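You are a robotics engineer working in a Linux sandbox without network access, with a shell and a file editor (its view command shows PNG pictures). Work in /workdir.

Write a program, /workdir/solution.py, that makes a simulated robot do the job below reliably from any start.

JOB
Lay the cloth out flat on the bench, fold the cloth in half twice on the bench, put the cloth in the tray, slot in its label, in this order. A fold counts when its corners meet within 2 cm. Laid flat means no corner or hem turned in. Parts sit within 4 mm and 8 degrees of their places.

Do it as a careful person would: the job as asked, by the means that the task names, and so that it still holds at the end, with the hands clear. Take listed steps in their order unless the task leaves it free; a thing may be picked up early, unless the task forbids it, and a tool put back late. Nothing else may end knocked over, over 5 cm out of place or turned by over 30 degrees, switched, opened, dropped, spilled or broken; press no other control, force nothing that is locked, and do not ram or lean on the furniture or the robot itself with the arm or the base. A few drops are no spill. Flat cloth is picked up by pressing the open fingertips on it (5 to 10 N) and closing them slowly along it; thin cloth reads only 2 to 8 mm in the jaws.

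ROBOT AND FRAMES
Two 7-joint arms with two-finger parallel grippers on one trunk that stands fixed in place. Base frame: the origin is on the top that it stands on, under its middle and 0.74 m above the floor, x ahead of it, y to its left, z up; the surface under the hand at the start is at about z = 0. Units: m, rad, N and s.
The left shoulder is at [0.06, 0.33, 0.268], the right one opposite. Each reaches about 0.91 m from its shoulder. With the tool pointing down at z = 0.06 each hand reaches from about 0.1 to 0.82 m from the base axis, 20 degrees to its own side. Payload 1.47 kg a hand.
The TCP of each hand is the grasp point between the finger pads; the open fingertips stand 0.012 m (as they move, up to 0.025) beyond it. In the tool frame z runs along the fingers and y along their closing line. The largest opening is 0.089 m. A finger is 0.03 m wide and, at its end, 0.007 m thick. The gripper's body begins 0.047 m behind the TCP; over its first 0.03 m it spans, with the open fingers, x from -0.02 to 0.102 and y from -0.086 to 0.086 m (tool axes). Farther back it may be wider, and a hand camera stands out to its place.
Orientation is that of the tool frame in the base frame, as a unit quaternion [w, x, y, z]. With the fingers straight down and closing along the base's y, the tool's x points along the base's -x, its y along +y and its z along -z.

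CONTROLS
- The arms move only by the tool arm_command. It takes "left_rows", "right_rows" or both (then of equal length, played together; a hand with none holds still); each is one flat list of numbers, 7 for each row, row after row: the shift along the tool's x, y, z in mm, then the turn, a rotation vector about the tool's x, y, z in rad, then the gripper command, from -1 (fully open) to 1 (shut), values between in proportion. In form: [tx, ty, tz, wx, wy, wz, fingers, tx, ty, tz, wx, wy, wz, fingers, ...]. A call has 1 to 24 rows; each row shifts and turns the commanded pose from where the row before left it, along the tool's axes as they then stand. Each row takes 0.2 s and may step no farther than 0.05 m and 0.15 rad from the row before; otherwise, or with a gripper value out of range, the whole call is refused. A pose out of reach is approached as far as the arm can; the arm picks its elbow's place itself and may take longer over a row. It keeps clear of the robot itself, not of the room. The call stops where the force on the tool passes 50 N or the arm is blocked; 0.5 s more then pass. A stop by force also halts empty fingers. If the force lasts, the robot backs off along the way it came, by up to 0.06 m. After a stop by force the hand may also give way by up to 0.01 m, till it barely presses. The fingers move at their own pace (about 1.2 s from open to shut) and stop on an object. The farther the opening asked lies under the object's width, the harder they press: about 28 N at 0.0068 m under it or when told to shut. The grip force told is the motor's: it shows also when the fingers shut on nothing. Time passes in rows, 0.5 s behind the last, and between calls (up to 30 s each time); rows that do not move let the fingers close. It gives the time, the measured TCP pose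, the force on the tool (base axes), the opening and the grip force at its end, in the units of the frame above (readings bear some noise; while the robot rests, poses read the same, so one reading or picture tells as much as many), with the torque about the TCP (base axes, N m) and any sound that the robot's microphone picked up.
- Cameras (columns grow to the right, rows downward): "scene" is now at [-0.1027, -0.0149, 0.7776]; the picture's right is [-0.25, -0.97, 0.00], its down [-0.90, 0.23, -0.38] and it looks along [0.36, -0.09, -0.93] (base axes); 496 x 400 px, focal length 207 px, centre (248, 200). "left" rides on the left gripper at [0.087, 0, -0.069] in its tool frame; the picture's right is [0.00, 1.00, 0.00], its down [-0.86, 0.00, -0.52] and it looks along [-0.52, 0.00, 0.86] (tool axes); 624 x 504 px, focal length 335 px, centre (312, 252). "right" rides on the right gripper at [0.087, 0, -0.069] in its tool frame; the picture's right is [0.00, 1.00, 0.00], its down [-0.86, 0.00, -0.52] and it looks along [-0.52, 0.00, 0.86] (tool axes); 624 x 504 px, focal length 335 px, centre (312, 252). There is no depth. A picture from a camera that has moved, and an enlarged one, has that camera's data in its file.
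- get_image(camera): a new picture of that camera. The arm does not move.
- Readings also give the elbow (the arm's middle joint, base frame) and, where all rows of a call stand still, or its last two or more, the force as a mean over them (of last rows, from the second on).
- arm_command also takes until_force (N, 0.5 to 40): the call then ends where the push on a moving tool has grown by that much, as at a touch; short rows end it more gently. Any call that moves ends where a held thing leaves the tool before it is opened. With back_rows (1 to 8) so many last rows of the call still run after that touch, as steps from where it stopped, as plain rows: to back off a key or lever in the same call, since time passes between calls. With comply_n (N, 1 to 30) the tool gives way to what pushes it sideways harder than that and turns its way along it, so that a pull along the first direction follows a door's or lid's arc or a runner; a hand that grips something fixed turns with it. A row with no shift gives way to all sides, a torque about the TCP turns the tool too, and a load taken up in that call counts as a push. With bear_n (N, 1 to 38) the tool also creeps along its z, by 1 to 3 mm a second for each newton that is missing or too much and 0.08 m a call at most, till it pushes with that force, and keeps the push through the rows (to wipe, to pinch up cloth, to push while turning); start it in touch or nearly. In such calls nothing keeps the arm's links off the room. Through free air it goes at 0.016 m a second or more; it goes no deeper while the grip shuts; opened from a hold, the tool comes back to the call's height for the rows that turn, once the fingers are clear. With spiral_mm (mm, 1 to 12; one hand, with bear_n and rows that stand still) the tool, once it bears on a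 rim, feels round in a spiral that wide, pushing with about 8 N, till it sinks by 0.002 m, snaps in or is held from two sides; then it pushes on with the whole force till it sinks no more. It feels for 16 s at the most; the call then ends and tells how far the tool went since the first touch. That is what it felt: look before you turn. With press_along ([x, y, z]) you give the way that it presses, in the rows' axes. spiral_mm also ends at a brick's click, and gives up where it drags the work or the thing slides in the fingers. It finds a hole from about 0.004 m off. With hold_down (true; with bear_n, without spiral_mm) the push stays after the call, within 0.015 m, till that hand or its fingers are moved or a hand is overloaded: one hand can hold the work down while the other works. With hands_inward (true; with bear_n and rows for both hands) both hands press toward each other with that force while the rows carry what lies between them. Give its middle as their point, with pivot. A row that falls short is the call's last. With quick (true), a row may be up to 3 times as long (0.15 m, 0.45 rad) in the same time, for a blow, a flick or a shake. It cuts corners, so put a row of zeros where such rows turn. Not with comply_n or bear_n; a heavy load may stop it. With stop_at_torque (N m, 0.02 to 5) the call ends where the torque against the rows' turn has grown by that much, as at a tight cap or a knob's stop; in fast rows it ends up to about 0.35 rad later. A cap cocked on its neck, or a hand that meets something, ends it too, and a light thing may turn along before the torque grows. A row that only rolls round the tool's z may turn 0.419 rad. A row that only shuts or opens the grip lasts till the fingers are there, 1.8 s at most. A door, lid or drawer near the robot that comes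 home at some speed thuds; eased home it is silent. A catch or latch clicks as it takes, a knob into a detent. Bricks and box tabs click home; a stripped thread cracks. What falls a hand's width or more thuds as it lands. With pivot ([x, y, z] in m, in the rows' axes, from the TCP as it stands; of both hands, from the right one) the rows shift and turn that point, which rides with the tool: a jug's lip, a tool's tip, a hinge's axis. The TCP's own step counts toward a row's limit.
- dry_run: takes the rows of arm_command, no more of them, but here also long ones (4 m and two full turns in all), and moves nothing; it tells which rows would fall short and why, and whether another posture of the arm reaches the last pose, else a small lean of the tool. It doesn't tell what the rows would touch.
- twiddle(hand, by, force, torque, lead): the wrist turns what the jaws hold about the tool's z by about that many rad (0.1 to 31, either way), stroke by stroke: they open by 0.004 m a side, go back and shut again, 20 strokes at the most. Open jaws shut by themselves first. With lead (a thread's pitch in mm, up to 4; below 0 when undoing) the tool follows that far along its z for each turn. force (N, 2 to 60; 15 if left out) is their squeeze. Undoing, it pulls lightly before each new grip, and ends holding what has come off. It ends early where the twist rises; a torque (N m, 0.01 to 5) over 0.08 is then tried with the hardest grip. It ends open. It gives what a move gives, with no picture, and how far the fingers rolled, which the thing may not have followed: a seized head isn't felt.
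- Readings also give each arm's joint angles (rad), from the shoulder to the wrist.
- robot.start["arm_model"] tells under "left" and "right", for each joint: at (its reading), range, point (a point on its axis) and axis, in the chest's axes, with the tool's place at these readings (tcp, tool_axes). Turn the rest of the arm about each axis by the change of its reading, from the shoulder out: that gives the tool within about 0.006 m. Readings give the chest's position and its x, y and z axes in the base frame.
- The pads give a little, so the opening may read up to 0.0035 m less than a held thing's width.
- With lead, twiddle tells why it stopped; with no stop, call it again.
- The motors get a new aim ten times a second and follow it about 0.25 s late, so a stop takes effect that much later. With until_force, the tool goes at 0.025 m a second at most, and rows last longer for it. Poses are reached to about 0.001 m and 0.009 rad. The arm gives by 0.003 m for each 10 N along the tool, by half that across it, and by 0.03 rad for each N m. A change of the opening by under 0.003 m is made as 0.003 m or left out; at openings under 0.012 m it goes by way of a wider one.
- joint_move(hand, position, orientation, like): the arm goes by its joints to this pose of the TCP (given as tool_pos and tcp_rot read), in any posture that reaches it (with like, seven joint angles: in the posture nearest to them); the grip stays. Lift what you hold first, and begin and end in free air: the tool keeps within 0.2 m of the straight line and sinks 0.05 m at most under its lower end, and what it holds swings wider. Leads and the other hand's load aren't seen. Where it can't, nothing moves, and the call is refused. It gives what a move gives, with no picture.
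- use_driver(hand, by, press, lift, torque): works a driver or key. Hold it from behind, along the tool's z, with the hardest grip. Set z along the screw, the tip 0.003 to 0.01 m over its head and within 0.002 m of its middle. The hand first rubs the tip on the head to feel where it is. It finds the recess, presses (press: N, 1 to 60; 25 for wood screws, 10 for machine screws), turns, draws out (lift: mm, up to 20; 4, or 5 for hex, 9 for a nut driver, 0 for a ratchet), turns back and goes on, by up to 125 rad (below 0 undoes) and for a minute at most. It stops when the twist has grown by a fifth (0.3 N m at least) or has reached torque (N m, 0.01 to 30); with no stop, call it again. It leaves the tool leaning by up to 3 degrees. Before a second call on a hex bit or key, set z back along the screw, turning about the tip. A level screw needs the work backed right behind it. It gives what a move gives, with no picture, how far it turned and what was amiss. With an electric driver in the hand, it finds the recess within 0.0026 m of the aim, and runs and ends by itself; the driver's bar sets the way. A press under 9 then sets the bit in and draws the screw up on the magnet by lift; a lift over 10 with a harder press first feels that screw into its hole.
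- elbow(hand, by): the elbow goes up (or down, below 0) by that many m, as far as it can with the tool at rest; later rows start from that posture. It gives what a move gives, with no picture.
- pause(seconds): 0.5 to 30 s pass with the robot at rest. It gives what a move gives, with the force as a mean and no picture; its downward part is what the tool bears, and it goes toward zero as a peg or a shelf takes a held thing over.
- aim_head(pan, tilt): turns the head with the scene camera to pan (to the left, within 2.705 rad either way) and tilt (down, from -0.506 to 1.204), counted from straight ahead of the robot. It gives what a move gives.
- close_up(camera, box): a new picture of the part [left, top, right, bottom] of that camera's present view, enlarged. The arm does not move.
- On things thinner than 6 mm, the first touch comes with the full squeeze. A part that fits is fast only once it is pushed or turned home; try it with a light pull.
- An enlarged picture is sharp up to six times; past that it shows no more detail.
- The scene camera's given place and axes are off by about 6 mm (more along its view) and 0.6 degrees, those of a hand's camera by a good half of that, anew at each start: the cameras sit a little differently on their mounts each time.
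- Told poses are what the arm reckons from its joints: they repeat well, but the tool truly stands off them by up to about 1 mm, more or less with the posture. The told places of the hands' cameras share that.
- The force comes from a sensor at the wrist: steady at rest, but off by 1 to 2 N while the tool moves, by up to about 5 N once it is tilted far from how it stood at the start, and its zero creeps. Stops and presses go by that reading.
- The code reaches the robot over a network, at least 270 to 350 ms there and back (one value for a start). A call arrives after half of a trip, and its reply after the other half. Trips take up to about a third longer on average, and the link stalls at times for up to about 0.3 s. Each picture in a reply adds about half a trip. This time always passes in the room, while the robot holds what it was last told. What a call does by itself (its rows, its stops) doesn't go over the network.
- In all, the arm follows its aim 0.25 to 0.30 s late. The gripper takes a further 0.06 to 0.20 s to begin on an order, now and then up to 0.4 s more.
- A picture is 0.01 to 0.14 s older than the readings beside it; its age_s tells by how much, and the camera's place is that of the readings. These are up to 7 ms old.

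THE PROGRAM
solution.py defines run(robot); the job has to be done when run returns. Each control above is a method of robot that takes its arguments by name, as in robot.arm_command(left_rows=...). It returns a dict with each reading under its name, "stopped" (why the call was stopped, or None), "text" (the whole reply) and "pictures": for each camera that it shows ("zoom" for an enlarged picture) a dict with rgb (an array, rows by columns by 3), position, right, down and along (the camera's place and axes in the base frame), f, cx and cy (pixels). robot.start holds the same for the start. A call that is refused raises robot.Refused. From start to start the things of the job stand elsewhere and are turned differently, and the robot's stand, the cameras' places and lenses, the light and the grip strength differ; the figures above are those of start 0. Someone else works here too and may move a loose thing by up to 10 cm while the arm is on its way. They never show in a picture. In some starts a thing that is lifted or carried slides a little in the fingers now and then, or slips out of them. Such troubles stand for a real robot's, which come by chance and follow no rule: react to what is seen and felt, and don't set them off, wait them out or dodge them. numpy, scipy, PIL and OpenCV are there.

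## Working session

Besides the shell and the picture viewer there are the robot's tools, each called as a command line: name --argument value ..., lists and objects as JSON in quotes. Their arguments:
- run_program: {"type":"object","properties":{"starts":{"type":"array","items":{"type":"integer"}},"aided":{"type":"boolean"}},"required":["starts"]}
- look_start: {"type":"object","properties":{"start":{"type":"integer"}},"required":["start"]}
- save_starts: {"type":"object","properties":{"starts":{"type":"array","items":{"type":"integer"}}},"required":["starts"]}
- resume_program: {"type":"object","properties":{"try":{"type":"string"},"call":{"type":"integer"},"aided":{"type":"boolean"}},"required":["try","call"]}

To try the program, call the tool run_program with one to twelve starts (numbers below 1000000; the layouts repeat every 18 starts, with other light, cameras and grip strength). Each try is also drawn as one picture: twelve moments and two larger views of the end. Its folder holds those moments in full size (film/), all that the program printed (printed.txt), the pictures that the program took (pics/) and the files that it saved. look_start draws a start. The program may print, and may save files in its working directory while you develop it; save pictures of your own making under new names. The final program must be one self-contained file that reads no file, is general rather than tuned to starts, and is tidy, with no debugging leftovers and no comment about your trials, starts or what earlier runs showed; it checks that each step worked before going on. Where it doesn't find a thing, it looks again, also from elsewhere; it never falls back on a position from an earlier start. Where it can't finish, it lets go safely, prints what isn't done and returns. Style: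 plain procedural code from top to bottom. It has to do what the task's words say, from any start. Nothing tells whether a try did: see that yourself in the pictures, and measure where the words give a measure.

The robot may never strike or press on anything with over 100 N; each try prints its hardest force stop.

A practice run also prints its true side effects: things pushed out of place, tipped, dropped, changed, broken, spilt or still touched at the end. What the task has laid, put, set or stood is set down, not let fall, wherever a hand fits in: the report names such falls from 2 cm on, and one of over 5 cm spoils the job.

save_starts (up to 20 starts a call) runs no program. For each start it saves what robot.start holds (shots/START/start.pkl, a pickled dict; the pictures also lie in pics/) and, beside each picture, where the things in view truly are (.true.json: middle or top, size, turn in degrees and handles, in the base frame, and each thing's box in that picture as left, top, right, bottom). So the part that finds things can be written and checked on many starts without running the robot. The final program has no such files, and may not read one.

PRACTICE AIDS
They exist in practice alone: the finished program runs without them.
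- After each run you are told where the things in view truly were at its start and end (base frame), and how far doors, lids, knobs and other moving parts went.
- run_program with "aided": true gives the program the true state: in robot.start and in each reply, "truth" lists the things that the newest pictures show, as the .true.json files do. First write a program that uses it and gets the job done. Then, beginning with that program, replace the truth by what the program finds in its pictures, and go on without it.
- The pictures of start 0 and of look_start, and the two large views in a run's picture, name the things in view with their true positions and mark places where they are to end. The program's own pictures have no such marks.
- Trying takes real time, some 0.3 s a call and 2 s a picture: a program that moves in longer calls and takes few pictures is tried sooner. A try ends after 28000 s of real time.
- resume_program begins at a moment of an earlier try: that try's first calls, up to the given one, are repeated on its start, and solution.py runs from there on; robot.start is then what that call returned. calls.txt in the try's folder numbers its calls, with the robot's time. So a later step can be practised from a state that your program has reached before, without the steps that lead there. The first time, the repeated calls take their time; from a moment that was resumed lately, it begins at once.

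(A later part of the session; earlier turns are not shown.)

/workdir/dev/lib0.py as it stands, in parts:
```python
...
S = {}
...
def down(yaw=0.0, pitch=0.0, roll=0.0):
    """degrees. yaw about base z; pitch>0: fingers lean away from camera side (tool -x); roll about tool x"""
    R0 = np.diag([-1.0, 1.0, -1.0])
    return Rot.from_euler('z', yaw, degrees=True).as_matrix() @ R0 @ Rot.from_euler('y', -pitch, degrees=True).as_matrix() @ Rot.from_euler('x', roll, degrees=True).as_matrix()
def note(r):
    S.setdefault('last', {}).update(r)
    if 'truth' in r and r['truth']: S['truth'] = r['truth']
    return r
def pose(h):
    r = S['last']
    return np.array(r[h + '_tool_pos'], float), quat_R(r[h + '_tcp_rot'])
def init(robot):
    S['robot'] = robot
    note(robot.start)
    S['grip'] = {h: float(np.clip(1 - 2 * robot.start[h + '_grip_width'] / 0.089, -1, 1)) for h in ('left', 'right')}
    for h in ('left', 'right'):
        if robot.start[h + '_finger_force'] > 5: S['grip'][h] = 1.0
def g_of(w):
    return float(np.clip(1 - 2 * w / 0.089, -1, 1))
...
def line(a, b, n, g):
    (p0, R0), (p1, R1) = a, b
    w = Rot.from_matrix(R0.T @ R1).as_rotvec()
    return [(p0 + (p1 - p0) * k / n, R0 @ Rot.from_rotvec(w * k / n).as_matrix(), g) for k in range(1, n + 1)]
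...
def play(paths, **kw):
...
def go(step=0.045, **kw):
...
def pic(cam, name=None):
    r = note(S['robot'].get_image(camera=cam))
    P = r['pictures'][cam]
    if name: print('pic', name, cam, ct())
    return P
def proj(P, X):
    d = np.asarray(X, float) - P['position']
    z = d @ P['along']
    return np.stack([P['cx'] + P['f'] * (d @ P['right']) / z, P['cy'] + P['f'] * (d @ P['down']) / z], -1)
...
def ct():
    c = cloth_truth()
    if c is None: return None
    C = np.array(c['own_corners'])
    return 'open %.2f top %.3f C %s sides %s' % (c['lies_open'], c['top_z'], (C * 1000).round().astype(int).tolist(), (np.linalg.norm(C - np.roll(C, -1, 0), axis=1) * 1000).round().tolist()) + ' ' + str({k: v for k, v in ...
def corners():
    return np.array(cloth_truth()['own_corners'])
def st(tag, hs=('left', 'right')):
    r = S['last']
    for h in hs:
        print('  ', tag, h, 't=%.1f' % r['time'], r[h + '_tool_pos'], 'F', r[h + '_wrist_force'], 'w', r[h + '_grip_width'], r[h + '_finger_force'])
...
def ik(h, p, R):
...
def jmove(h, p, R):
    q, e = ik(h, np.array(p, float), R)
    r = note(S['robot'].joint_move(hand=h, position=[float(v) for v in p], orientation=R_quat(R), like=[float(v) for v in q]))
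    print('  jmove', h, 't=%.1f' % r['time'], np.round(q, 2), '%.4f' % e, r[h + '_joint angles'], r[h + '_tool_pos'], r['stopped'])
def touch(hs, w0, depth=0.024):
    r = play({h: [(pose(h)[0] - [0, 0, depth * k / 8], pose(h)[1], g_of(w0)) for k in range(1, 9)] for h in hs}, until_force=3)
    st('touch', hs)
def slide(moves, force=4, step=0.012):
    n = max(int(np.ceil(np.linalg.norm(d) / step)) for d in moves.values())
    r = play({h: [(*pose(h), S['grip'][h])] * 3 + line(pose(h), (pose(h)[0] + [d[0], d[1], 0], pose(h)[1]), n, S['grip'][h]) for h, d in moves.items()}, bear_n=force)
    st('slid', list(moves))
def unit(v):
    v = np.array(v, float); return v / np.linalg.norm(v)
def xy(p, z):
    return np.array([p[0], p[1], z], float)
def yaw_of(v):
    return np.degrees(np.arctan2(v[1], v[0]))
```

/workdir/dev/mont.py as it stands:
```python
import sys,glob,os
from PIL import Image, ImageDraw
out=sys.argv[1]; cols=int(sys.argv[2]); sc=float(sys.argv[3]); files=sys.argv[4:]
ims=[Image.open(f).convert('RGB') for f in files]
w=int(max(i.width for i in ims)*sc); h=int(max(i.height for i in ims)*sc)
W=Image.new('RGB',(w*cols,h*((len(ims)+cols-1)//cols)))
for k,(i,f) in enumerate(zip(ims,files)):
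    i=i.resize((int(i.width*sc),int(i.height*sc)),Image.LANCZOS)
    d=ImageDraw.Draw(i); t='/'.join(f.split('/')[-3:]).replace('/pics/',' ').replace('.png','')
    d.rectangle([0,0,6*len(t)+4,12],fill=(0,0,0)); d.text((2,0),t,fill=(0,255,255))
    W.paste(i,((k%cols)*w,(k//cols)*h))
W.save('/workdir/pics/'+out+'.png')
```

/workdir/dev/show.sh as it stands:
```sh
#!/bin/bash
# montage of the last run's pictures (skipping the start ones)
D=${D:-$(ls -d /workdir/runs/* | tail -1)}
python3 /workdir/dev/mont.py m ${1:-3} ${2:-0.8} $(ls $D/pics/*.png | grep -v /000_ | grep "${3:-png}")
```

View /workdir/pics/m.png

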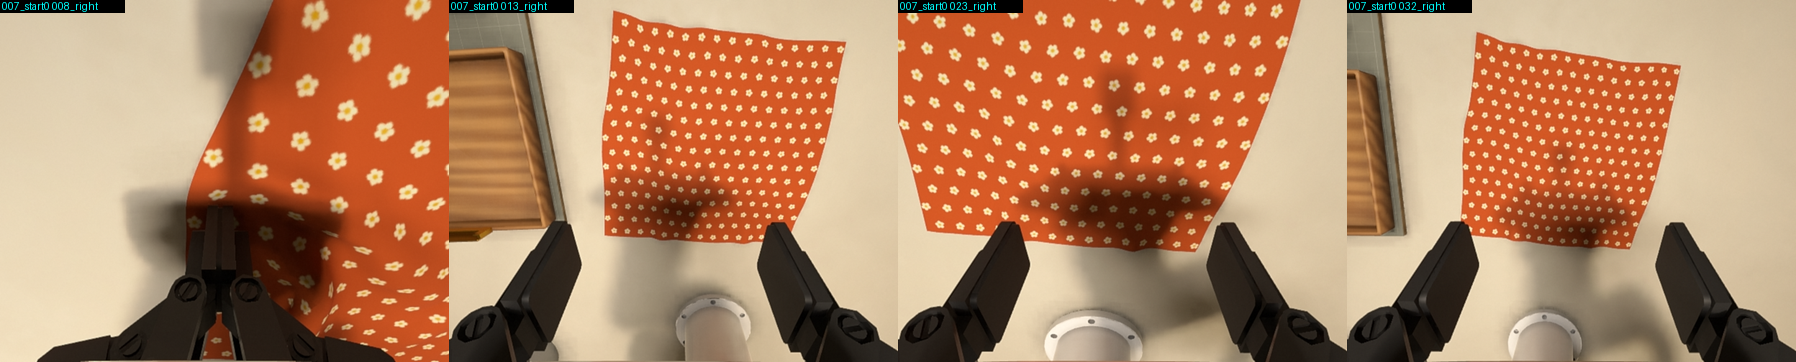

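```bash
cd /workdir/dev; cat > kin.py <<'EOF'
exec(open('/workdir/dev/lib0.py').read())
class Rb: pass
rb=Rb(); rb.start=pickle.load(open('/workdir/shots/0/start.pkl','rb')); S['robot']=rb
EOF
python3 - <<'EOF'
exec(open('/workdir/dev/kin.py').read())
np.set_printoptions(precision=2,suppress=True,linewidth=200)
for pit in (0,20,40):
  print('pitch',pit,'(fingers lean toward robot); q2/q4/q6')
  for z in (0.025,0.08,0.15,0.22,0.3,0.35):
    print(z, ' | '.join('%.2f: %5.2f %4.2f %5.2f%s'%(r,*ik('right',np.array([0.06+r,-0.33,z]),down(180,pit))[0][[1,3,5]], '*' if ik('right',np.array([0.06+r,-0.33,z]),down(180,pit))[1]>1e-3 else ' ') for r in (0.17,0.22,0.27,0.32,0.4,0.5,0.65,0.72)))
EOF
grep -n "blocked" ../runs/007_start0/printed.txt | head -3; cat ../runs/007_start0/calls.txt | head -14
```

```text
pitch 0 (fingers lean toward robot); q2/q4/q6
0.025 0.17: -0.70 3.30  0.54  | 0.22: -0.37 3.12  0.38  | 0.27: -0.17 2.96  0.36  | 0.32: -0.02 2.79  0.38  | 0.40:  0.18 2.51  0.45  | 0.50:  0.43 2.13  0.59  | 0.65:  0.86 1.37  0.91  | 0.72:  1.25 0.64  1.24 
0.08 0.17: -1.08 3.24  0.98  | 0.22: -0.68 3.09  0.73  | 0.27: -0.42 2.93  0.63  | 0.32: -0.22 2.76  0.60  | 0.40:  0.03 2.49  0.62  | 0.50:  0.31 2.11  0.73  | 0.65:  0.77 1.35  1.02  | 0.72:  1.21 0.56  1.36 
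0.15 0.17: -1.22 3.07  1.28  | 0.22: -0.88 2.96  1.07  | 0.27: -0.62 2.83  0.94  | 0.32: -0.41 2.68  0.87  | 0.40: -0.12 2.42  0.85  | 0.50:  0.19 2.05  0.91  | 0.65:  0.70 1.27  1.17  | 0.72:  1.20 0.40  1.52*
0.22 0.17: -1.20 2.87  1.47  | 0.22: -0.95 2.78  1.30  | 0.27: -0.72 2.67  1.19  | 0.32: -0.51 2.54  1.11  | 0.40: -0.22 2.30  1.06  | 0.50:  0.11 1.94  1.10  | 0.65:  0.67 1.12  1.35  | 0.72:  1.10 0.40  1.56*
0.3 0.17: -1.12 2.61  1.65  | 0.22: -0.92 2.54  1.52  | 0.27: -0.73 2.45  1.42  | 0.32: -0.55 2.34  1.35  | 0.40: -0.27 2.11  1.30  | 0.50:  0.07 1.75  1.32  | 0.65:  0.74 0.76  1.63  | 0.72:  0.98 0.40  1.58*
0.35 0.17: -1.05 2.44  1.75  | 0.22: -0.88 2.38  1.64  | 0.27: -0.70 2.29  1.55  | 0.32: -0.53 2.18  1.49  | 0.40: -0.26 1.97  1.44  | 0.50:  0.08 1.60  1.46  | 0.65:  0.87 0.40  1.83* | 0.72:  0.92 0.40  1.57*
pitch 20 (fingers lean toward robot); q2/q4/q6
0.025 0.17: -0.27 2.99  0.77  | 0.22: -0.10 2.82  0.77  | 0.27:  0.04 2.65  0.80  | 0.32:  0.17 2.47  0.84  | 0.40:  0.37 2.17  0.95  | 0.50:  0.64 1.72  1.13  | 0.65:  1.37 0.40  1.67* | 0.72:  1.38 0.40  1.43*
0.08 0.17: -0.51 2.95  1.05  | 0.22: -0.30 2.79  1.00  | 0.27: -0.13 2.62  0.99  | 0.32:  0.03 2.45  1.01  | 0.40:  0.25 2.15  1.09  | 0.50:  0.55 1.70  1.25  | 0.65:  1.29 0.40  1.74* | 0.72:  1.30 0.40  1.50*
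0.15 0.17: -0.70 2.83  1.35  | 0.22: -0.47 2.69  1.27  | 0.27: -0.28 2.54  1.24  | 0.32: -0.11 2.37  1.23  | 0.40:  0.14 2.08  1.28  | 0.50:  0.46 1.63  1.41  | 0.65:  1.18 0.40  1.81* | 0.72:  1.20 0.40  1.57*
0.22 0.17: -0.77 2.67  1.59  | 0.22: -0.56 2.54  1.51  | 0.27: -0.37 2.40  1.46  | 0.32: -0.20 2.25  1.44  | 0.40:  0.06 1.96  1.47  | 0.50:  0.41 1.50  1.59  | 0.65:  1.07 0.40  1.86* | 0.72:  1.09 0.40  1.61*
0.3 0.17: -0.77 2.44  1.82  | 0.22: -0.58 2.33  1.74  | 0.27: -0.41 2.20  1.70  | 0.32: -0.24 2.05  1.68  | 0.40:  0.03 1.76  1.69  | 0.50:  0.41 1.27  1.82  | 0.65:  0.95 0.40  1.88* | 0.72:  0.98 0.40  1.63*
0.35 0.17: -0.73 2.28  1.95  | 0.22: -0.56 2.17  1.88  | 0.27: -0.40 2.05  1.84  | 0.32: -0.23 1.90  1.82  | 0.40:  0.04 1.61  1.84  | 0.50:  0.46 1.05  1.99  | 0.65:  0.87 0.40  1.87* | 0.72:  0.92 0.40  1.62*
pitch 40 (fingers lean toward robot); q2/q4/q6
0.025 0.17:  0.08 2.70  1.06  | 0.22:  0.20 2.52  1.12  | 0.27:  0.32 2.34  1.18  | 0.32:  0.44 2.14  1.26  | 0.40:  0.64 1.79  1.41  | 0.50:  0.98 1.18  1.68  | 0.65:  1.37 0.40  1.72* | 0.72:  1.38 0.40  1.48*
0.08 0.17: -0.11 2.68  1.27  | 0.22:  0.04 2.51  1.29  | 0.27:  0.18 2.32  1.34  | 0.32:  0.32 2.13  1.40  | 0.40:  0.54 1.77  1.53  | 0.50:  0.90 1.16  1.78  | 0.65:  1.29 0.40  1.79* | 0.72:  1.30 0.40  1.55*
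0.15 0.17: -0.29 2.61  1.52  | 0.22: -0.12 2.44  1.52  | 0.27:  0.04 2.26  1.54  | 0.32:  0.19 2.07  1.58  | 0.40:  0.44 1.71  1.69  | 0.50:  0.83 1.08  1.93  | 0.65:  1.18 0.40  1.86* | 0.72:  1.19 0.40  1.61*
0.22 0.17: -0.40 2.48  1.76  | 0.22: -0.22 2.33  1.74  | 0.27: -0.06 2.16  1.74  | 0.32:  0.10 1.97  1.77  | 0.40:  0.37 1.61  1.86  | 0.50:  0.82 0.89  2.13  | 0.65:  1.07 0.40  1.90* | 0.72:  1.09 0.40  1.65*
0.3 0.17: -0.45 2.29  2.00  | 0.22: -0.28 2.15  1.97  | 0.27: -0.11 1.98  1.97  | 0.32:  0.06 1.79  1.99  | 0.40:  0.35 1.41  2.08  | 0.50:  0.96 0.40  2.44* | 0.65:  0.95 0.40  1.92* | 0.72:  0.98 0.40  1.67*
0.35 0.17: -0.45 2.15  2.14  | 0.22: -0.28 2.00  2.11  | 0.27: -0.11 1.84  2.11  | 0.32:  0.06 1.64  2.13  | 0.40:  0.37 1.23  2.24  | 0.50:  0.86 0.40  2.44* | 0.65:  0.88 0.40  1.92* | 0.72:  0.92 0.40  1.67*
10:stopped: stopped in row 5 (right hand): the arm was blocked (upper arm on somet
13:stopped: stopped in row 3 (right hand): the arm was blocked (upper arm on somet
15:stopped: stopped in row 5 (right hand): the arm was blocked (upper arm on somet
1 4.2 s joint_move
2 9.2 s joint_move
3 11.2 s arm_command
4 13.5 s arm_command
5 19.0 s arm_command
6 19.4 s get_image
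7 24.4 s arm_command
8 26.0 s arm_command
9 28.1 s arm_command
10 28.4 s get_image
11 30.5 s arm_command
12 33.6 s arm_command
13 36.1 s arm_command
14 38.9 s arm_command
```

View /workdir/runs/007_start0/film.png

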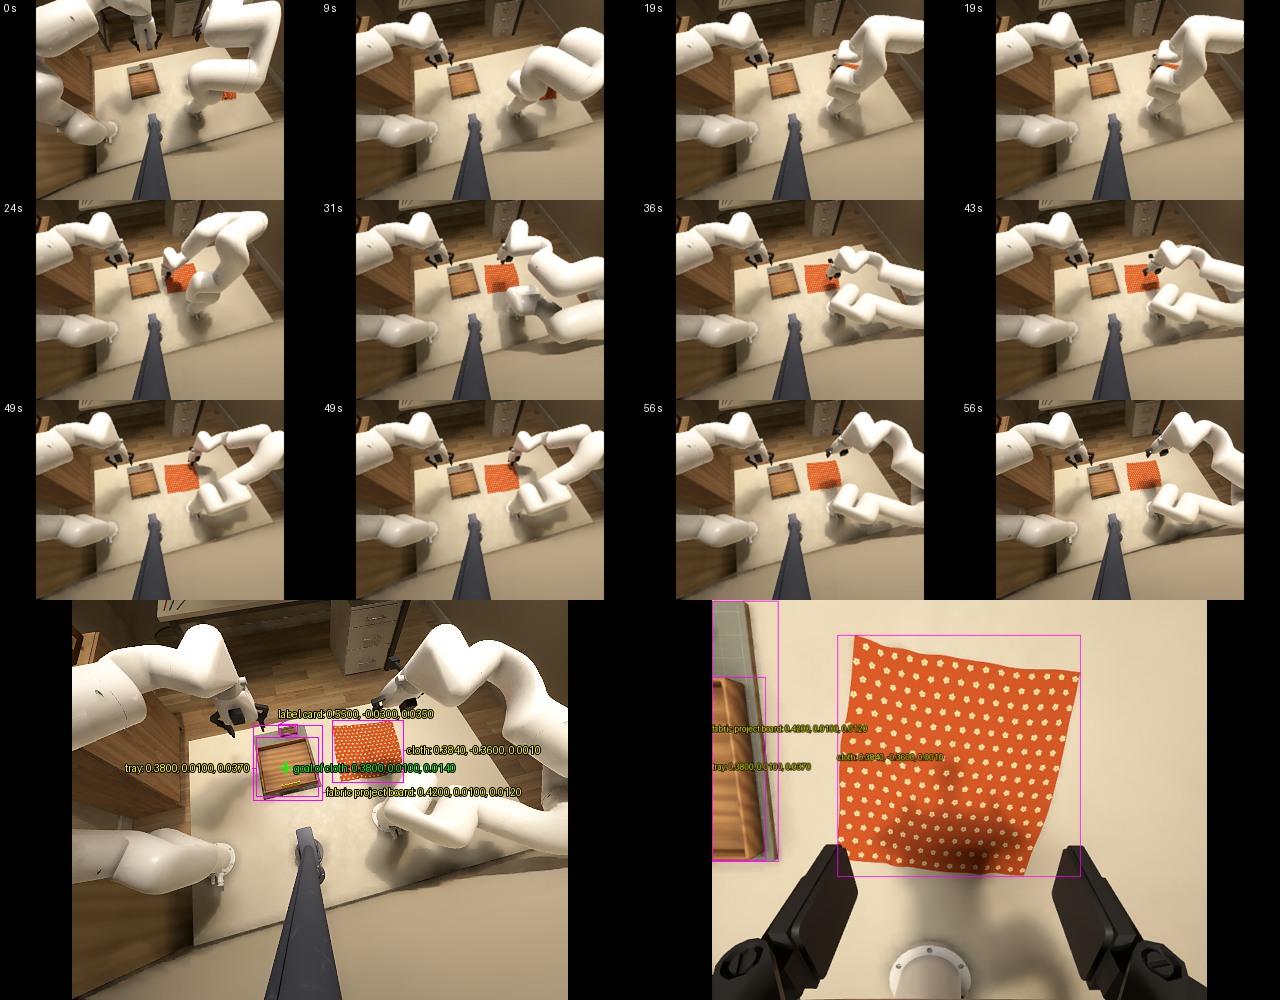

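```bash
cd /workdir/dev; cat > e5.py <<'EOF'
def run(robot):
    init(robot)
    t0=time.time()
    C=corners()[:,:2]
    m=(C[1]+C[2])/2; e=unit(C[1]-C[2]); n=np.array([e[1],-e[0]])
    p=m+n*0.025
    jmove('left',[0.40,0.0,0.25],down(180))
    jmove('right',xy(p,0.12),down(150))
    go(right=(xy(p,0.04), down(150), 1))
    touch(['right'],0)
    slide({'right':np.array([0.40,-0.56])-p},step=0.02)
    slide({'right':np.array([0.44,-0.45])-pose('right')[0][:2]},step=0.02)
    slide({'right':np.array([0.38,-0.21])-pose('right')[0][:2]},step=0.02)
    go(right=(xy(pose('right')[0],0.10),None,-1))
    go(right=([0.50,-0.33,0.33], down(180)))
    pic('right','e')
    print(time.time()-t0)
EOF
cat lib0.py e5.py > ../solution.py
```

```text
(no output)
```

run_program --starts '[0]' --aided true

```text
start 0: the program ran to its end; ended at 28 s after 10 calls; force stops 0; side effects: none; picture: runs/008_start0/film.png
truly, at the start (base frame, m): cloth middle [0.198, -0.669, 0.006], its own corners [[0.308, -0.799, 0.003], [0.356, -0.597, 0.005], [0.068, -0.557, 0.001], [0.05, -0.694, 0.001]], 60% lying open; bench top [0.225, -0.22, 0.0], turned 90.0 degrees; tray top [0.38, 0.01, 0.014], turned 90.0 degrees; label card middle [0.55, -0.03, 0.035], turned 90.0 degrees; tray middle [0.38, 0.01, 0.037], turned 90.0 degrees; fabric project board middle [0.42, 0.01, 0.012], turned 90.0 degrees
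truly, at the end (base frame, m): cloth middle [0.374, -0.34, 0.001], its own corners [[0.51, -0.488, 0.003], [0.532, -0.211, 0.005], [0.234, -0.186, 0.001], [0.235, -0.466, 0.001]], 95% lying open; bench top [0.225, -0.22, 0.0], turned 90.0 degrees; tray top [0.38, 0.01, 0.014], turned 90.0 degrees; label card middle [0.55, -0.03, 0.035], turned 90.0 degrees; tray middle [0.38, 0.01, 0.037], turned 90.0 degrees; fabric project board middle [0.42, 0.01, 0.012], turned 90.0 degrees
  jmove left t=4.3 [0.77 0.   0.   1.98 0.   1.16 0.77] 0.0000 [0.803, 0.003, -0.031, 1.974, -0.002, 1.168, 0.773] [0.3996, -0.0002, 0.2496] None
  jmove right t=8.9 [-1.07 -0.38 -0.    2.75 -0.    0.77 -0.55] 0.0000 [-1.049, -0.38, -0.024, 2.756, -0.007, 0.766, -0.541] [0.2086, -0.6016, 0.1201] None
  go right t=10.7 [ 0.2086 -0.6018  0.04  ] err mm [-0.9 -0.3 -0.4] rot 0.005 F [-0.1, 0.1, 0.2] w 0.0 8.9
stopped: stopped in row 7 (right hand): the force on the tool changed by as muc
   touch right t=13.0 [0.2085, -0.6025, 0.0257] F [0.1, 0.1, 1.0] w 0.0 19.0
   slid right t=16.5 [0.3995, -0.5607, 0.0255] F [-0.7, -0.3, 3.1] w 0.0 18.3
   slid right t=19.2 [0.4401, -0.45, 0.0254] F [-0.8, -0.4, 3.7] w 0.0 18.8
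   slid right t=23.3 [0.3808, -0.2099, 0.0255] F [0.0, -0.8, 3.0] w 0.0 18.6
  go right t=24.8 [ 0.3808 -0.2099  0.1   ] err mm [-0.8 -0.1 -1. ] rot 0.002 F [0.1, -0.2, -0.2] w 0.0752 0.1
  go right t=27.0 [ 0.5  -0.33  0.33] err mm [ 0.8 -0.8 -0.9] rot 0.010 F [0.4, 0.1, -0.1] w 0.0884 0.2
pic e right open 0.95 top 0.008 C [[510, -488, 3], [532, -211, 5], [234, -186, 1], [235, -466, 1]] sides [278.0, 299.0, 280.0, 276.0] {}
34.11643171310425
```

```bash
cd /workdir/dev; cat >> lib0.py <<'EOF'
def ortho(P, x0, x1, y0, y1, z=0.002, res=0.001):
    X, Y = np.meshgrid(np.arange(x1, x0, -res), np.arange(y1, y0, -res), indexing='ij')
    uv = proj(P, np.stack([X, Y, np.full_like(X, z)], -1)).astype(np.float32)
    return cv2.remap(np.asarray(P['rgb'], np.uint8), uv[..., 0], uv[..., 1], cv2.INTER_LINEAR)
def arc(a, b, n, height, g=1):
    (p0, R0), (p1, R1) = a, b
    w = Rot.from_matrix(R0.T @ R1).as_rotvec()
    out = []
    for k in range(1, n + 1):
        th = np.pi * k / n
        s = (1 - np.cos(th)) / 2
        s = 0.5 * s + 0.5 * k / n
        out.append((p0 + (p1 - p0) * s + [0, 0, height * np.sin(th)], R0 @ Rot.from_rotvec(w * s).as_matrix(), g))
    return out
EOF
cat > e6.py <<'EOF'
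def run(robot):
    init(robot)
    t0=time.time()
    C=corners()[:,:2]
    w0=0.03
    # far corners 1 (left), 0 (right) -> near corners 2, 3
    def inset(k,j,o,a,b):
        return C[k]+a*unit(C[j]-C[k])+b*unit(C[o]-C[k])
    A={'left':inset(1,2,0,0.022,0.018),'right':inset(0,3,1,0.022,0.018)}
    B={'left':inset(2,1,3,0.022,0.018),'right':inset(3,0,2,0.022,0.018)}
    R={'left':down(90),'right':down(90)}
    go(**{h:(xy(A[h],0.12),R[h],g_of(w0)) for h in A})
    go(**{h:(xy(A[h],0.04),R[h],g_of(w0)) for h in A})
    for h in A: touch([h],w0)
    hs=list(A)
    gs = [g_of(w0)] * 3 + list(np.linspace(g_of(w0), 1, 8)) + [1] * 4
    play({h: [(*pose(h), g) for g in gs] for h in hs}, bear_n=7); st('shut')
    pic('left','a'); pic('right')
    P={h:arc(pose(h),(xy(B[h],0.036),R[h]),24,0.09) for h in A}
    play({h:P[h][:12] for h in A}); st('mid')
    pic('left','a'); pic('right')
    play({h:P[h][12:] for h in A}); st('end')
    pic('left','a'); pic('right')
    play({h:[(*pose(h),g_of(0.04))]*3 for h in A})
    pic('left','a'); pic('right')
    go(**{h:(xy(B[h],0.09),R[h]) for h in A},step=0.02)
    go(left=([0.4,0.0,0.2],None),right=([0.42,-0.42,0.30],down(90,-10),-1))
    pic('right','e')
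    print(time.time()-t0)
EOF
cat lib0.py e6.py > ../solution.py
```

```text
(no output)
```

resume_program --try "008_start0" --call 10 --aided true

```text
start 0: the program ran to its end; ended at 65 s after 19 calls; force stops 0; side effects: none; picture: runs/009_start0/film.png
truly, at the start (base frame, m): cloth middle [0.198, -0.669, 0.006], its own corners [[0.308, -0.799, 0.003], [0.356, -0.597, 0.005], [0.068, -0.557, 0.001], [0.05, -0.694, 0.001]], 60% lying open; bench top [0.225, -0.22, 0.0], turned 90.0 degrees; tray top [0.38, 0.01, 0.014], turned 90.0 degrees; label card middle [0.55, -0.03, 0.035], turned 90.0 degrees; tray middle [0.38, 0.01, 0.037], turned 90.0 degrees; fabric project board middle [0.42, 0.01, 0.012], turned 90.0 degrees
truly, at the end (base frame, m): cloth middle [0.298, -0.328, 0.003], its own corners [[0.27, -0.473, 0.004], [0.268, -0.185, 0.005], [0.24, -0.18, 0.001], [0.242, -0.463, 0.001]], 45% lying open; bench top [0.225, -0.22, 0.0], turned 90.0 degrees; tray top [0.38, 0.01, 0.014], turned 90.0 degrees; label card middle [0.55, -0.03, 0.035], turned 90.0 degrees; tray middle [0.38, 0.01, 0.037], turned 90.0 degrees; fabric project board middle [0.42, 0.01, 0.012], turned 90.0 degrees
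  go left t=30.8 [ 0.5087 -0.2271  0.12  ] err mm [0.6 0.2 1.9] rot 0.005 F [-0.3, 0.0, 0.4] w 0.0304 0.1
  go right t=30.8 [ 0.4895 -0.4683  0.12  ] err mm [-0.3  0.   0.4] rot 0.006 F [-0.2, 0.0, 0.2] w 0.0297 0.0
  go left t=32.3 [ 0.5087 -0.2271  0.04  ] err mm [-0.2  0.6 -1.9] rot 0.003 F [-0.4, 0.3, -0.5] w 0.03 0.1
  go right t=32.3 [ 0.4895 -0.4683  0.04  ] err mm [ 0.1 -0.6  0.1] rot 0.004 F [-0.1, 0.2, 0.1] w 0.0297 0.1
stopped: stopped in row 7 (left hand): the force on the tool changed by as much
   touch left t=34.4 [0.5082, -0.2267, 0.0267] F [-0.4, -0.2, 0.6] w 0.0304 0.0
stopped: stopped in row 7 (right hand): the force on the tool changed by as muc
   touch right t=36.6 [0.4894, -0.469, 0.0263] F [-0.2, 0.3, 1.1] w 0.0297 0.0
   shut left t=47.1 [0.5096, -0.2283, 0.0261] F [-0.7, 0.1, 6.8] w 0.002 27.9
   shut right t=47.1 [0.4908, -0.4694, 0.0256] F [-0.3, -0.3, 6.9] w 0.002 27.4
pic a left open 0.92 top 0.013 C [[502, -490, 0], [521, -212, 1], [251, -181, 1], [241, -462, 1]] sides [279.0, 272.0, 281.0, 262.0] {}
   mid left t=51.4 [0.3823, -0.2156, 0.1159] F [-0.2, 0.2, 0.2] w 0.002 28.3
   mid right t=51.4 [0.3727, -0.4589, 0.1174] F [-0.1, -0.1, 0.2] w 0.002 27.6
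pic a left open 0.55 top 0.103 C [[381, -480, 83], [386, -198, 79], [250, -181, 1], [242, -462, 1]] sides [282.0, 158.0, 281.0, 162.0] {}
   end left t=55.6 [0.2557, -0.2057, 0.0356] F [-0.8, -0.3, 1.7] w 0.002 27.9
   end right t=55.6 [0.2574, -0.4494, 0.0353] F [0.1, -0.1, 0.9] w 0.002 28.5
pic a left open 0.44 top 0.022 C [[266, -471, 2], [265, -189, 3], [239, -182, 1], [241, -462, 1]] sides [282.0, 27.0, 280.0, 27.0] {}
pic a left open 0.45 top 0.023 C [[270, -473, 4], [268, -185, 5], [240, -180, 1], [242, -463, 1]] sides [288.0, 29.0, 283.0, 30.0] {}
  go left t=61.1 [ 0.256  -0.2058  0.09  ] err mm [ 0.3 -0.3  0.6] rot 0.005 F [-0.4, -0.5, 0.1] w 0.0399 0.0
  go right t=61.1 [ 0.2569 -0.4498  0.09  ] err mm [-0.7  0.3  0.1] rot 0.005 F [-0.1, 0.2, 0.0] w 0.0399 0.0
  go left t=64.2 [0.4 0.  0.2] err mm [-0.4 -1.8 -0.1] rot 0.003 F [-0.4, 0.0, 0.6] w 0.0399 0.0
  go right t=64.2 [ 0.42 -0.42  0.3 ] err mm [-1.2  0.  -0.1] rot 0.005 F [-0.4, 0.1, 0.3] w 0.0884 0.0
pic e right open 0.45 top 0.023 C [[270, -473, 4], [268, -185, 5], [240, -180, 1], [242, -463, 1]] sides [288.0, 29.0, 283.0, 30.0] {}
65.30837440490723
```

```bash
cd /workdir/dev; ./show.sh 4 0.72
```

```text
(no output)
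```

View /workdir/pics/m.png

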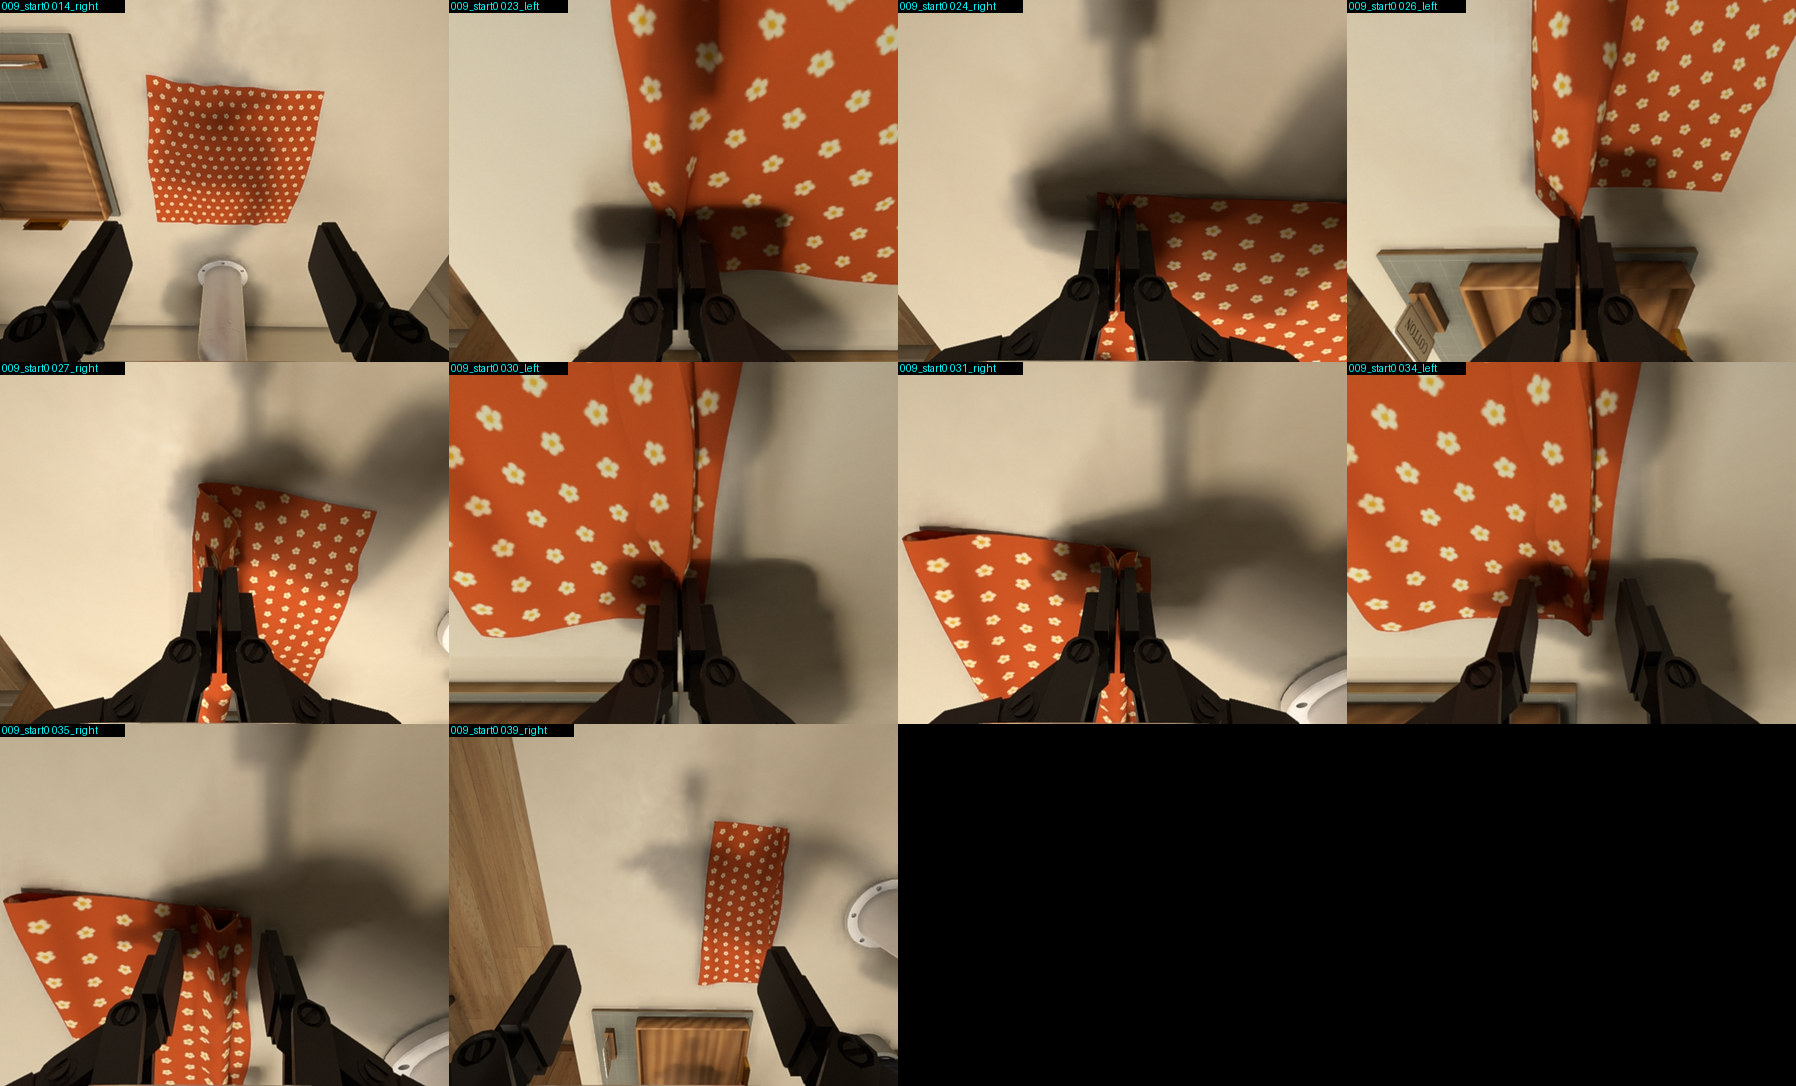

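```bash
cd /workdir/dev; cat > e7.py <<'EOF'
def run(robot):
    init(robot)
    t0=time.time()
    C=corners()[:,:2]
    w0=0.024
    D={'left':0.012,'right':0.019}
    def inset(k,j,o,a,b):
        return C[k]+a*unit(C[j]-C[k])+b*unit(C[o]-C[k])
    A={'left':inset(1,2,0,D['left']-w0/2,0.018),'right':inset(0,3,1,D['right']-w0/2,0.018)}
    B={'left':inset(2,1,3,0.012,0.018),'right':inset(3,0,2,0.012,0.018)}
    R={'left':down(90+yaw_of(C[1]-C[0])-90),'right':down(90+yaw_of(C[1]-C[0])-90)}
    go(**{h:(xy(A[h],0.12),R[h],g_of(w0)) for h in A})
    go(**{h:(xy(A[h],0.035),R[h],g_of(w0)) for h in A})
    for h in A: touch([h],w0)
    def z2():
        print(ct())
        for h in A: note(robot.close_up(camera=h,box=[172,190,452,416]))
        print(ct())
    z2()
    hs=list(A)
    gs = [g_of(w0)] * 3 + list(np.linspace(g_of(w0), 1, 8)) + [1] * 4
    play({h: [(*pose(h), g) for g in gs] for h in hs}, bear_n=7); st('shut')
    z2()
    R={'left':down(90),'right':down(90)}
    P={h:arc(pose(h),(xy(B[h],0.036),R[h]),24,0.09) for h in A}
    play({h:P[h][:12] for h in A}); st('mid')
    z2()
    play({h:P[h][12:] for h in A}); st('end')
    z2()
    play({h:[(*pose(h),g_of(0.04))]*3 for h in A})
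    z2()
    go(**{h:(xy(B[h],0.09),R[h]) for h in A},step=0.02)
    z2()
    print(time.time()-t0)
EOF
cat lib0.py e7.py > ../solution.py
```

```text
(no output)
```

resume_program --try "008_start0" --call 10 --aided true

```text
start 0: the program ran to its end; ended at 62 s after 21 calls; force stops 0; side effects: none; picture: runs/010_start0/film.png
truly, at the start (base frame, m): cloth middle [0.198, -0.669, 0.006], its own corners [[0.308, -0.799, 0.003], [0.356, -0.597, 0.005], [0.068, -0.557, 0.001], [0.05, -0.694, 0.001]], 60% lying open; bench top [0.225, -0.22, 0.0], turned 90.0 degrees; tray top [0.38, 0.01, 0.014], turned 90.0 degrees; label card middle [0.55, -0.03, 0.035], turned 90.0 degrees; tray middle [0.38, 0.01, 0.037], turned 90.0 degrees; fabric project board middle [0.42, 0.01, 0.012], turned 90.0 degrees
truly, at the end (base frame, m): cloth middle [0.38, -0.341, 0.001], its own corners [[0.52, -0.497, 0.002], [0.538, -0.214, 0.005], [0.243, -0.185, 0.001], [0.237, -0.465, 0.001]], 96% lying open; bench top [0.225, -0.22, 0.0], turned 90.0 degrees; tray top [0.38, 0.01, 0.014], turned 90.0 degrees; tray middle [0.38, 0.01, 0.037], turned 90.0 degrees; fabric project board middle [0.42, 0.01, 0.012], turned 90.0 degrees
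95  0.035 ] err mm [ 0.5 -0.  -0.2] rot 0.005 F [0.2, -0.1, 0.1] w 0.0238 0.1
   touch left t=34.9 [0.5263, -0.2236, 0.0422] F [-0.6, 0.1, 0.1] w 0.0241 0.0
stopped: stopped in row 5 (right hand): the force on the tool changed by as muc
   touch right t=36.8 [0.5051, -0.4698, 0.0263] F [-0.2, 0.0, 1.0] w 0.0238 0.1
open 0.95 top 0.008 C [[510, -489, 1], [532, -211, 5], [234, -186, 1], [235, -466, 1]] sides [279.0, 299.0, 280.0, 276.0] {}
open 0.95 top 0.008 C [[510, -489, 1], [532, -211, 5], [234, -186, 1], [235, -466, 1]] sides [279.0, 299.0, 280.0, 276.0] {}
   shut left t=46.8 [0.527, -0.2254, 0.0258] F [-0.9, -0.6, 6.2] w 0.0 7.7
   shut right t=46.8 [0.5063, -0.4708, 0.0256] F [-1.4, 0.4, 6.9] w 0.0 1.1
open 0.95 top 0.013 C [[515, -491, 0], [537, -215, 0], [243, -185, 1], [237, -465, 1]] sides [277.0, 296.0, 280.0, 279.0] {}
open 0.95 top 0.013 C [[515, -491, 0], [537, -215, 0], [243, -185, 1], [237, -465, 1]] sides [277.0, 296.0, 280.0, 279.0] {}
   mid left t=51.2 [0.3859, -0.214, 0.1141] F [-0.1, -0.2, -0.3] w 0.0 7.8
   mid right t=51.2 [0.3754, -0.4591, 0.1174] F [-0.3, 0.0, 0.0] w 0.0 0.4
open 0.96 top 0.008 C [[520, -497, 2], [538, -214, 5], [243, -185, 1], [237, -465, 1]] sides [284.0, 296.0, 280.0, 285.0] {}
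open 0.96 top 0.008 C [[520, -497, 2], [538, -214, 5], [243, -185, 1], [237, -465, 1]] sides [284.0, 296.0, 280.0, 285.0] {}
   end left t=55.5 [0.2462, -0.2051, 0.0361] F [-0.5, 0.0, 0.1] w 0.0 7.6
   end right t=55.5 [0.2468, -0.4489, 0.036] F [0.0, 0.0, 0.2] w 0.0 0.5
open 0.96 top 0.008 C [[520, -497, 2], [538, -214, 5], [243, -185, 1], [237, -465, 1]] sides [284.0, 296.0, 280.0, 285.0] {}
open 0.96 top 0.008 C [[520, -497, 2], [538, -214, 5], [243, -185, 1], [237, -465, 1]] sides [284.0, 296.0, 280.0, 285.0] {}
open 0.96 top 0.008 C [[520, -497, 2], [538, -214, 5], [243, -185, 1], [237, -465, 1]] sides [284.0, 296.0, 280.0, 285.0] {}
open 0.96 top 0.008 C [[520, -497, 2], [538, -214, 5], [243, -185, 1], [237, -465, 1]] sides [284.0, 296.0, 280.0, 285.0] {}
  go left t=61.1 [ 0.246 -0.205  0.09 ] err mm [-0.5  0.3 -0.1] rot 0.005 F [-0.4, -0.2, 0.1] w 0.0399 0.0
  go right t=61.1 [ 0.2469 -0.449   0.09  ] err mm [-0.6 -0.3 -0.1] rot 0.005 F [0.1, -0.2, 0.2] w 0.0399 0.1
open 0.96 top 0.008 C [[520, -497, 2], [538, -214, 5], [243, -185, 1], [237, -465, 1]] sides [284.0, 296.0, 280.0, 285.0] {}
open 0.96 top 0.008 C [[520, -497, 2], [538, -214, 5], [243, -185, 1], [237, -465, 1]] sides [284.0, 296.0, 280.0, 285.0] {}
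47.53910183906555
```

```bash
cd /workdir/dev; ./show.sh 4 0.65 zoom
```

```text
(no output)
```

View /workdir/pics/m.png

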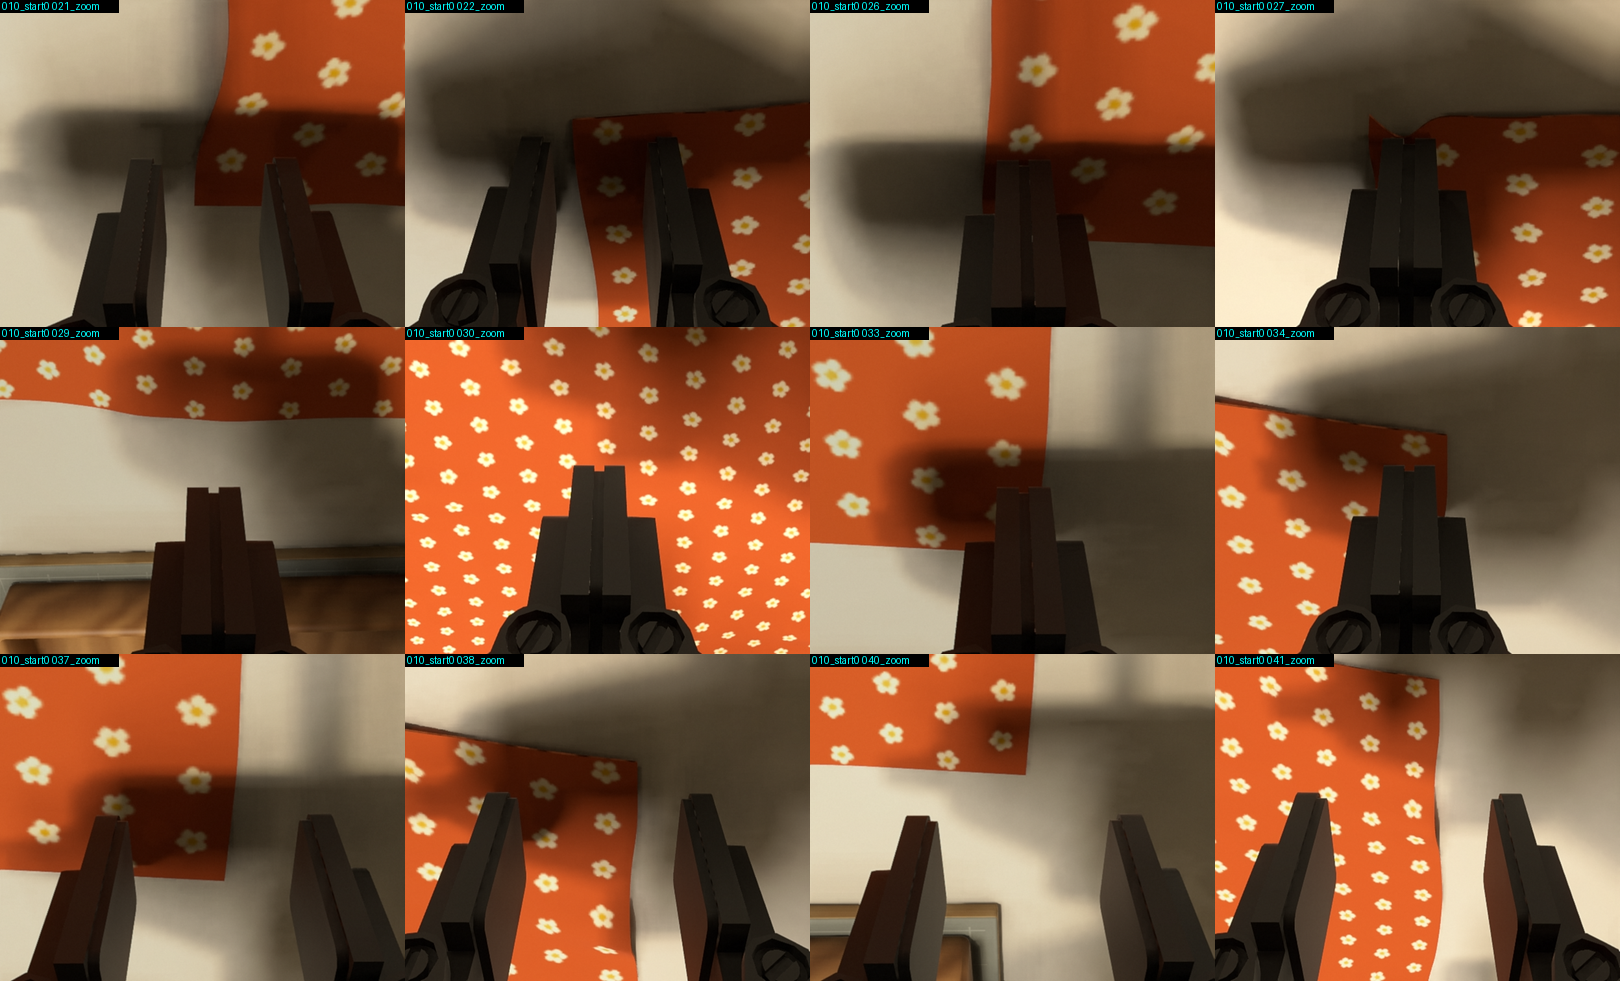

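```bash
cd /workdir/dev; head -5 ../runs/010_start0/printed.txt; cat >> lib0.py <<'EOF'
def path(pts, R, g, step):
    out = []
    for a, b in zip(pts[:-1], pts[1:]):
        a, b = np.array(a, float), np.array(b, float)
        out += line((a, R), (b, R), max(1, int(np.ceil(np.linalg.norm(b - a) / step))), g)
    return out
def shut(hs, w0, force=7, n=8):
    gs = [g_of(w0)] * 3 + list(np.linspace(g_of(w0), 1, n)) + [1] * 4
    play({h: [(*pose(h), g) for g in gs] for h in hs}, bear_n=force); st('shut', hs)
def rel(hs, offs, step=0.015, g=None):
    pts = [np.zeros(3)] + [np.array(o, float) for o in offs]
    play({h: [(p + pose(h)[0], R, gg) for p, R, gg in path(pts, pose(h)[1], S['grip'][h] if g is None else g, step)] for h in hs}); st('rel', hs)
def szoom(X, w=110):
    P = S.get('scene') or S['robot'].start['pictures'].get('scene')
    if P is None: P = S['scene'] = pic('scene')
    u, v = proj(P, X)
    note(S['robot'].close_up(camera='scene', box=[int(u - w / 2), int(v - w * 0.4), int(u + w / 2), int(v + w * 0.4)]))
    print(ct())
EOF
cat > e8.py <<'EOF'
def run(robot):
    init(robot)
    t0=time.time()
    C=corners()[:,:2]
    w0=0.03
    a,b=(C[1]+C[2])/2,(C[0]+C[3])/2
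    e=unit(a-b); d=np.array([e[1],-e[0],0])
    A={'left':a-e*0.02,'right':b+e*0.02}
    R={h:down(yaw_of(e)) for h in A}
    hs=list(A)
    go(**{h:(xy(A[h],0.12),R[h],g_of(w0)) for h in A})
    go(**{h:(xy(A[h],0.035),R[h],g_of(w0)) for h in A})
    for h in A: touch([h],w0)
    shut(hs,w0)
    pic('left','a'); pic('right')
    up=np.array([0,0,1.])
    rel(hs,[up*0.16-d*0.03])
    pic('left','a'); pic('right')
    rel(hs,[d*0.02-up*0.01, d*0.16-up*0.15])
    pic('left','a'); pic('right')
    play({h:[(*pose(h),g_of(0.03))]*3 for h in A})
    rel(hs,[up*0.06])
    pic('left','a'); pic('right')
    go(left=([0.4,0.0,0.2],None),right=([0.42,-0.42,0.30],down(90,-10),-1))
    pic('right','e')
    print(time.time()-t0)
EOF
cat lib0.py e8.py > ../solution.py
```

```text
  go left t=31.0 [ 0.5306 -0.2289  0.12  ] err mm [-7.7 12.6  6.7] rot 0.085 F [-0.5, 0.3, 0.0] w 0.0241 0.1
  go right t=31.0 [ 0.5044 -0.4695  0.12  ] err mm [ 0.5  0.3 -0.1] rot 0.001 F [-0.2, 0.1, -0.1] w 0.0238 0.1
  go left t=32.5 [ 0.5306 -0.2289  0.035 ] err mm [-4.1  5.6 29.8] rot 0.028 F [0.0, -0.1, -0.5] w 0.0241 0.0
  go right t=32.5 [ 0.5044 -0.4695  0.035 ] err mm [ 0.5 -0.  -0.2] rot 0.005 F [0.2, -0.1, 0.1] w 0.0238 0.1
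   touch left t=34.9 [0.5263, -0.2236, 0.0422] F [-0.6, 0.1, 0.1] w 0.0241 0.0
```

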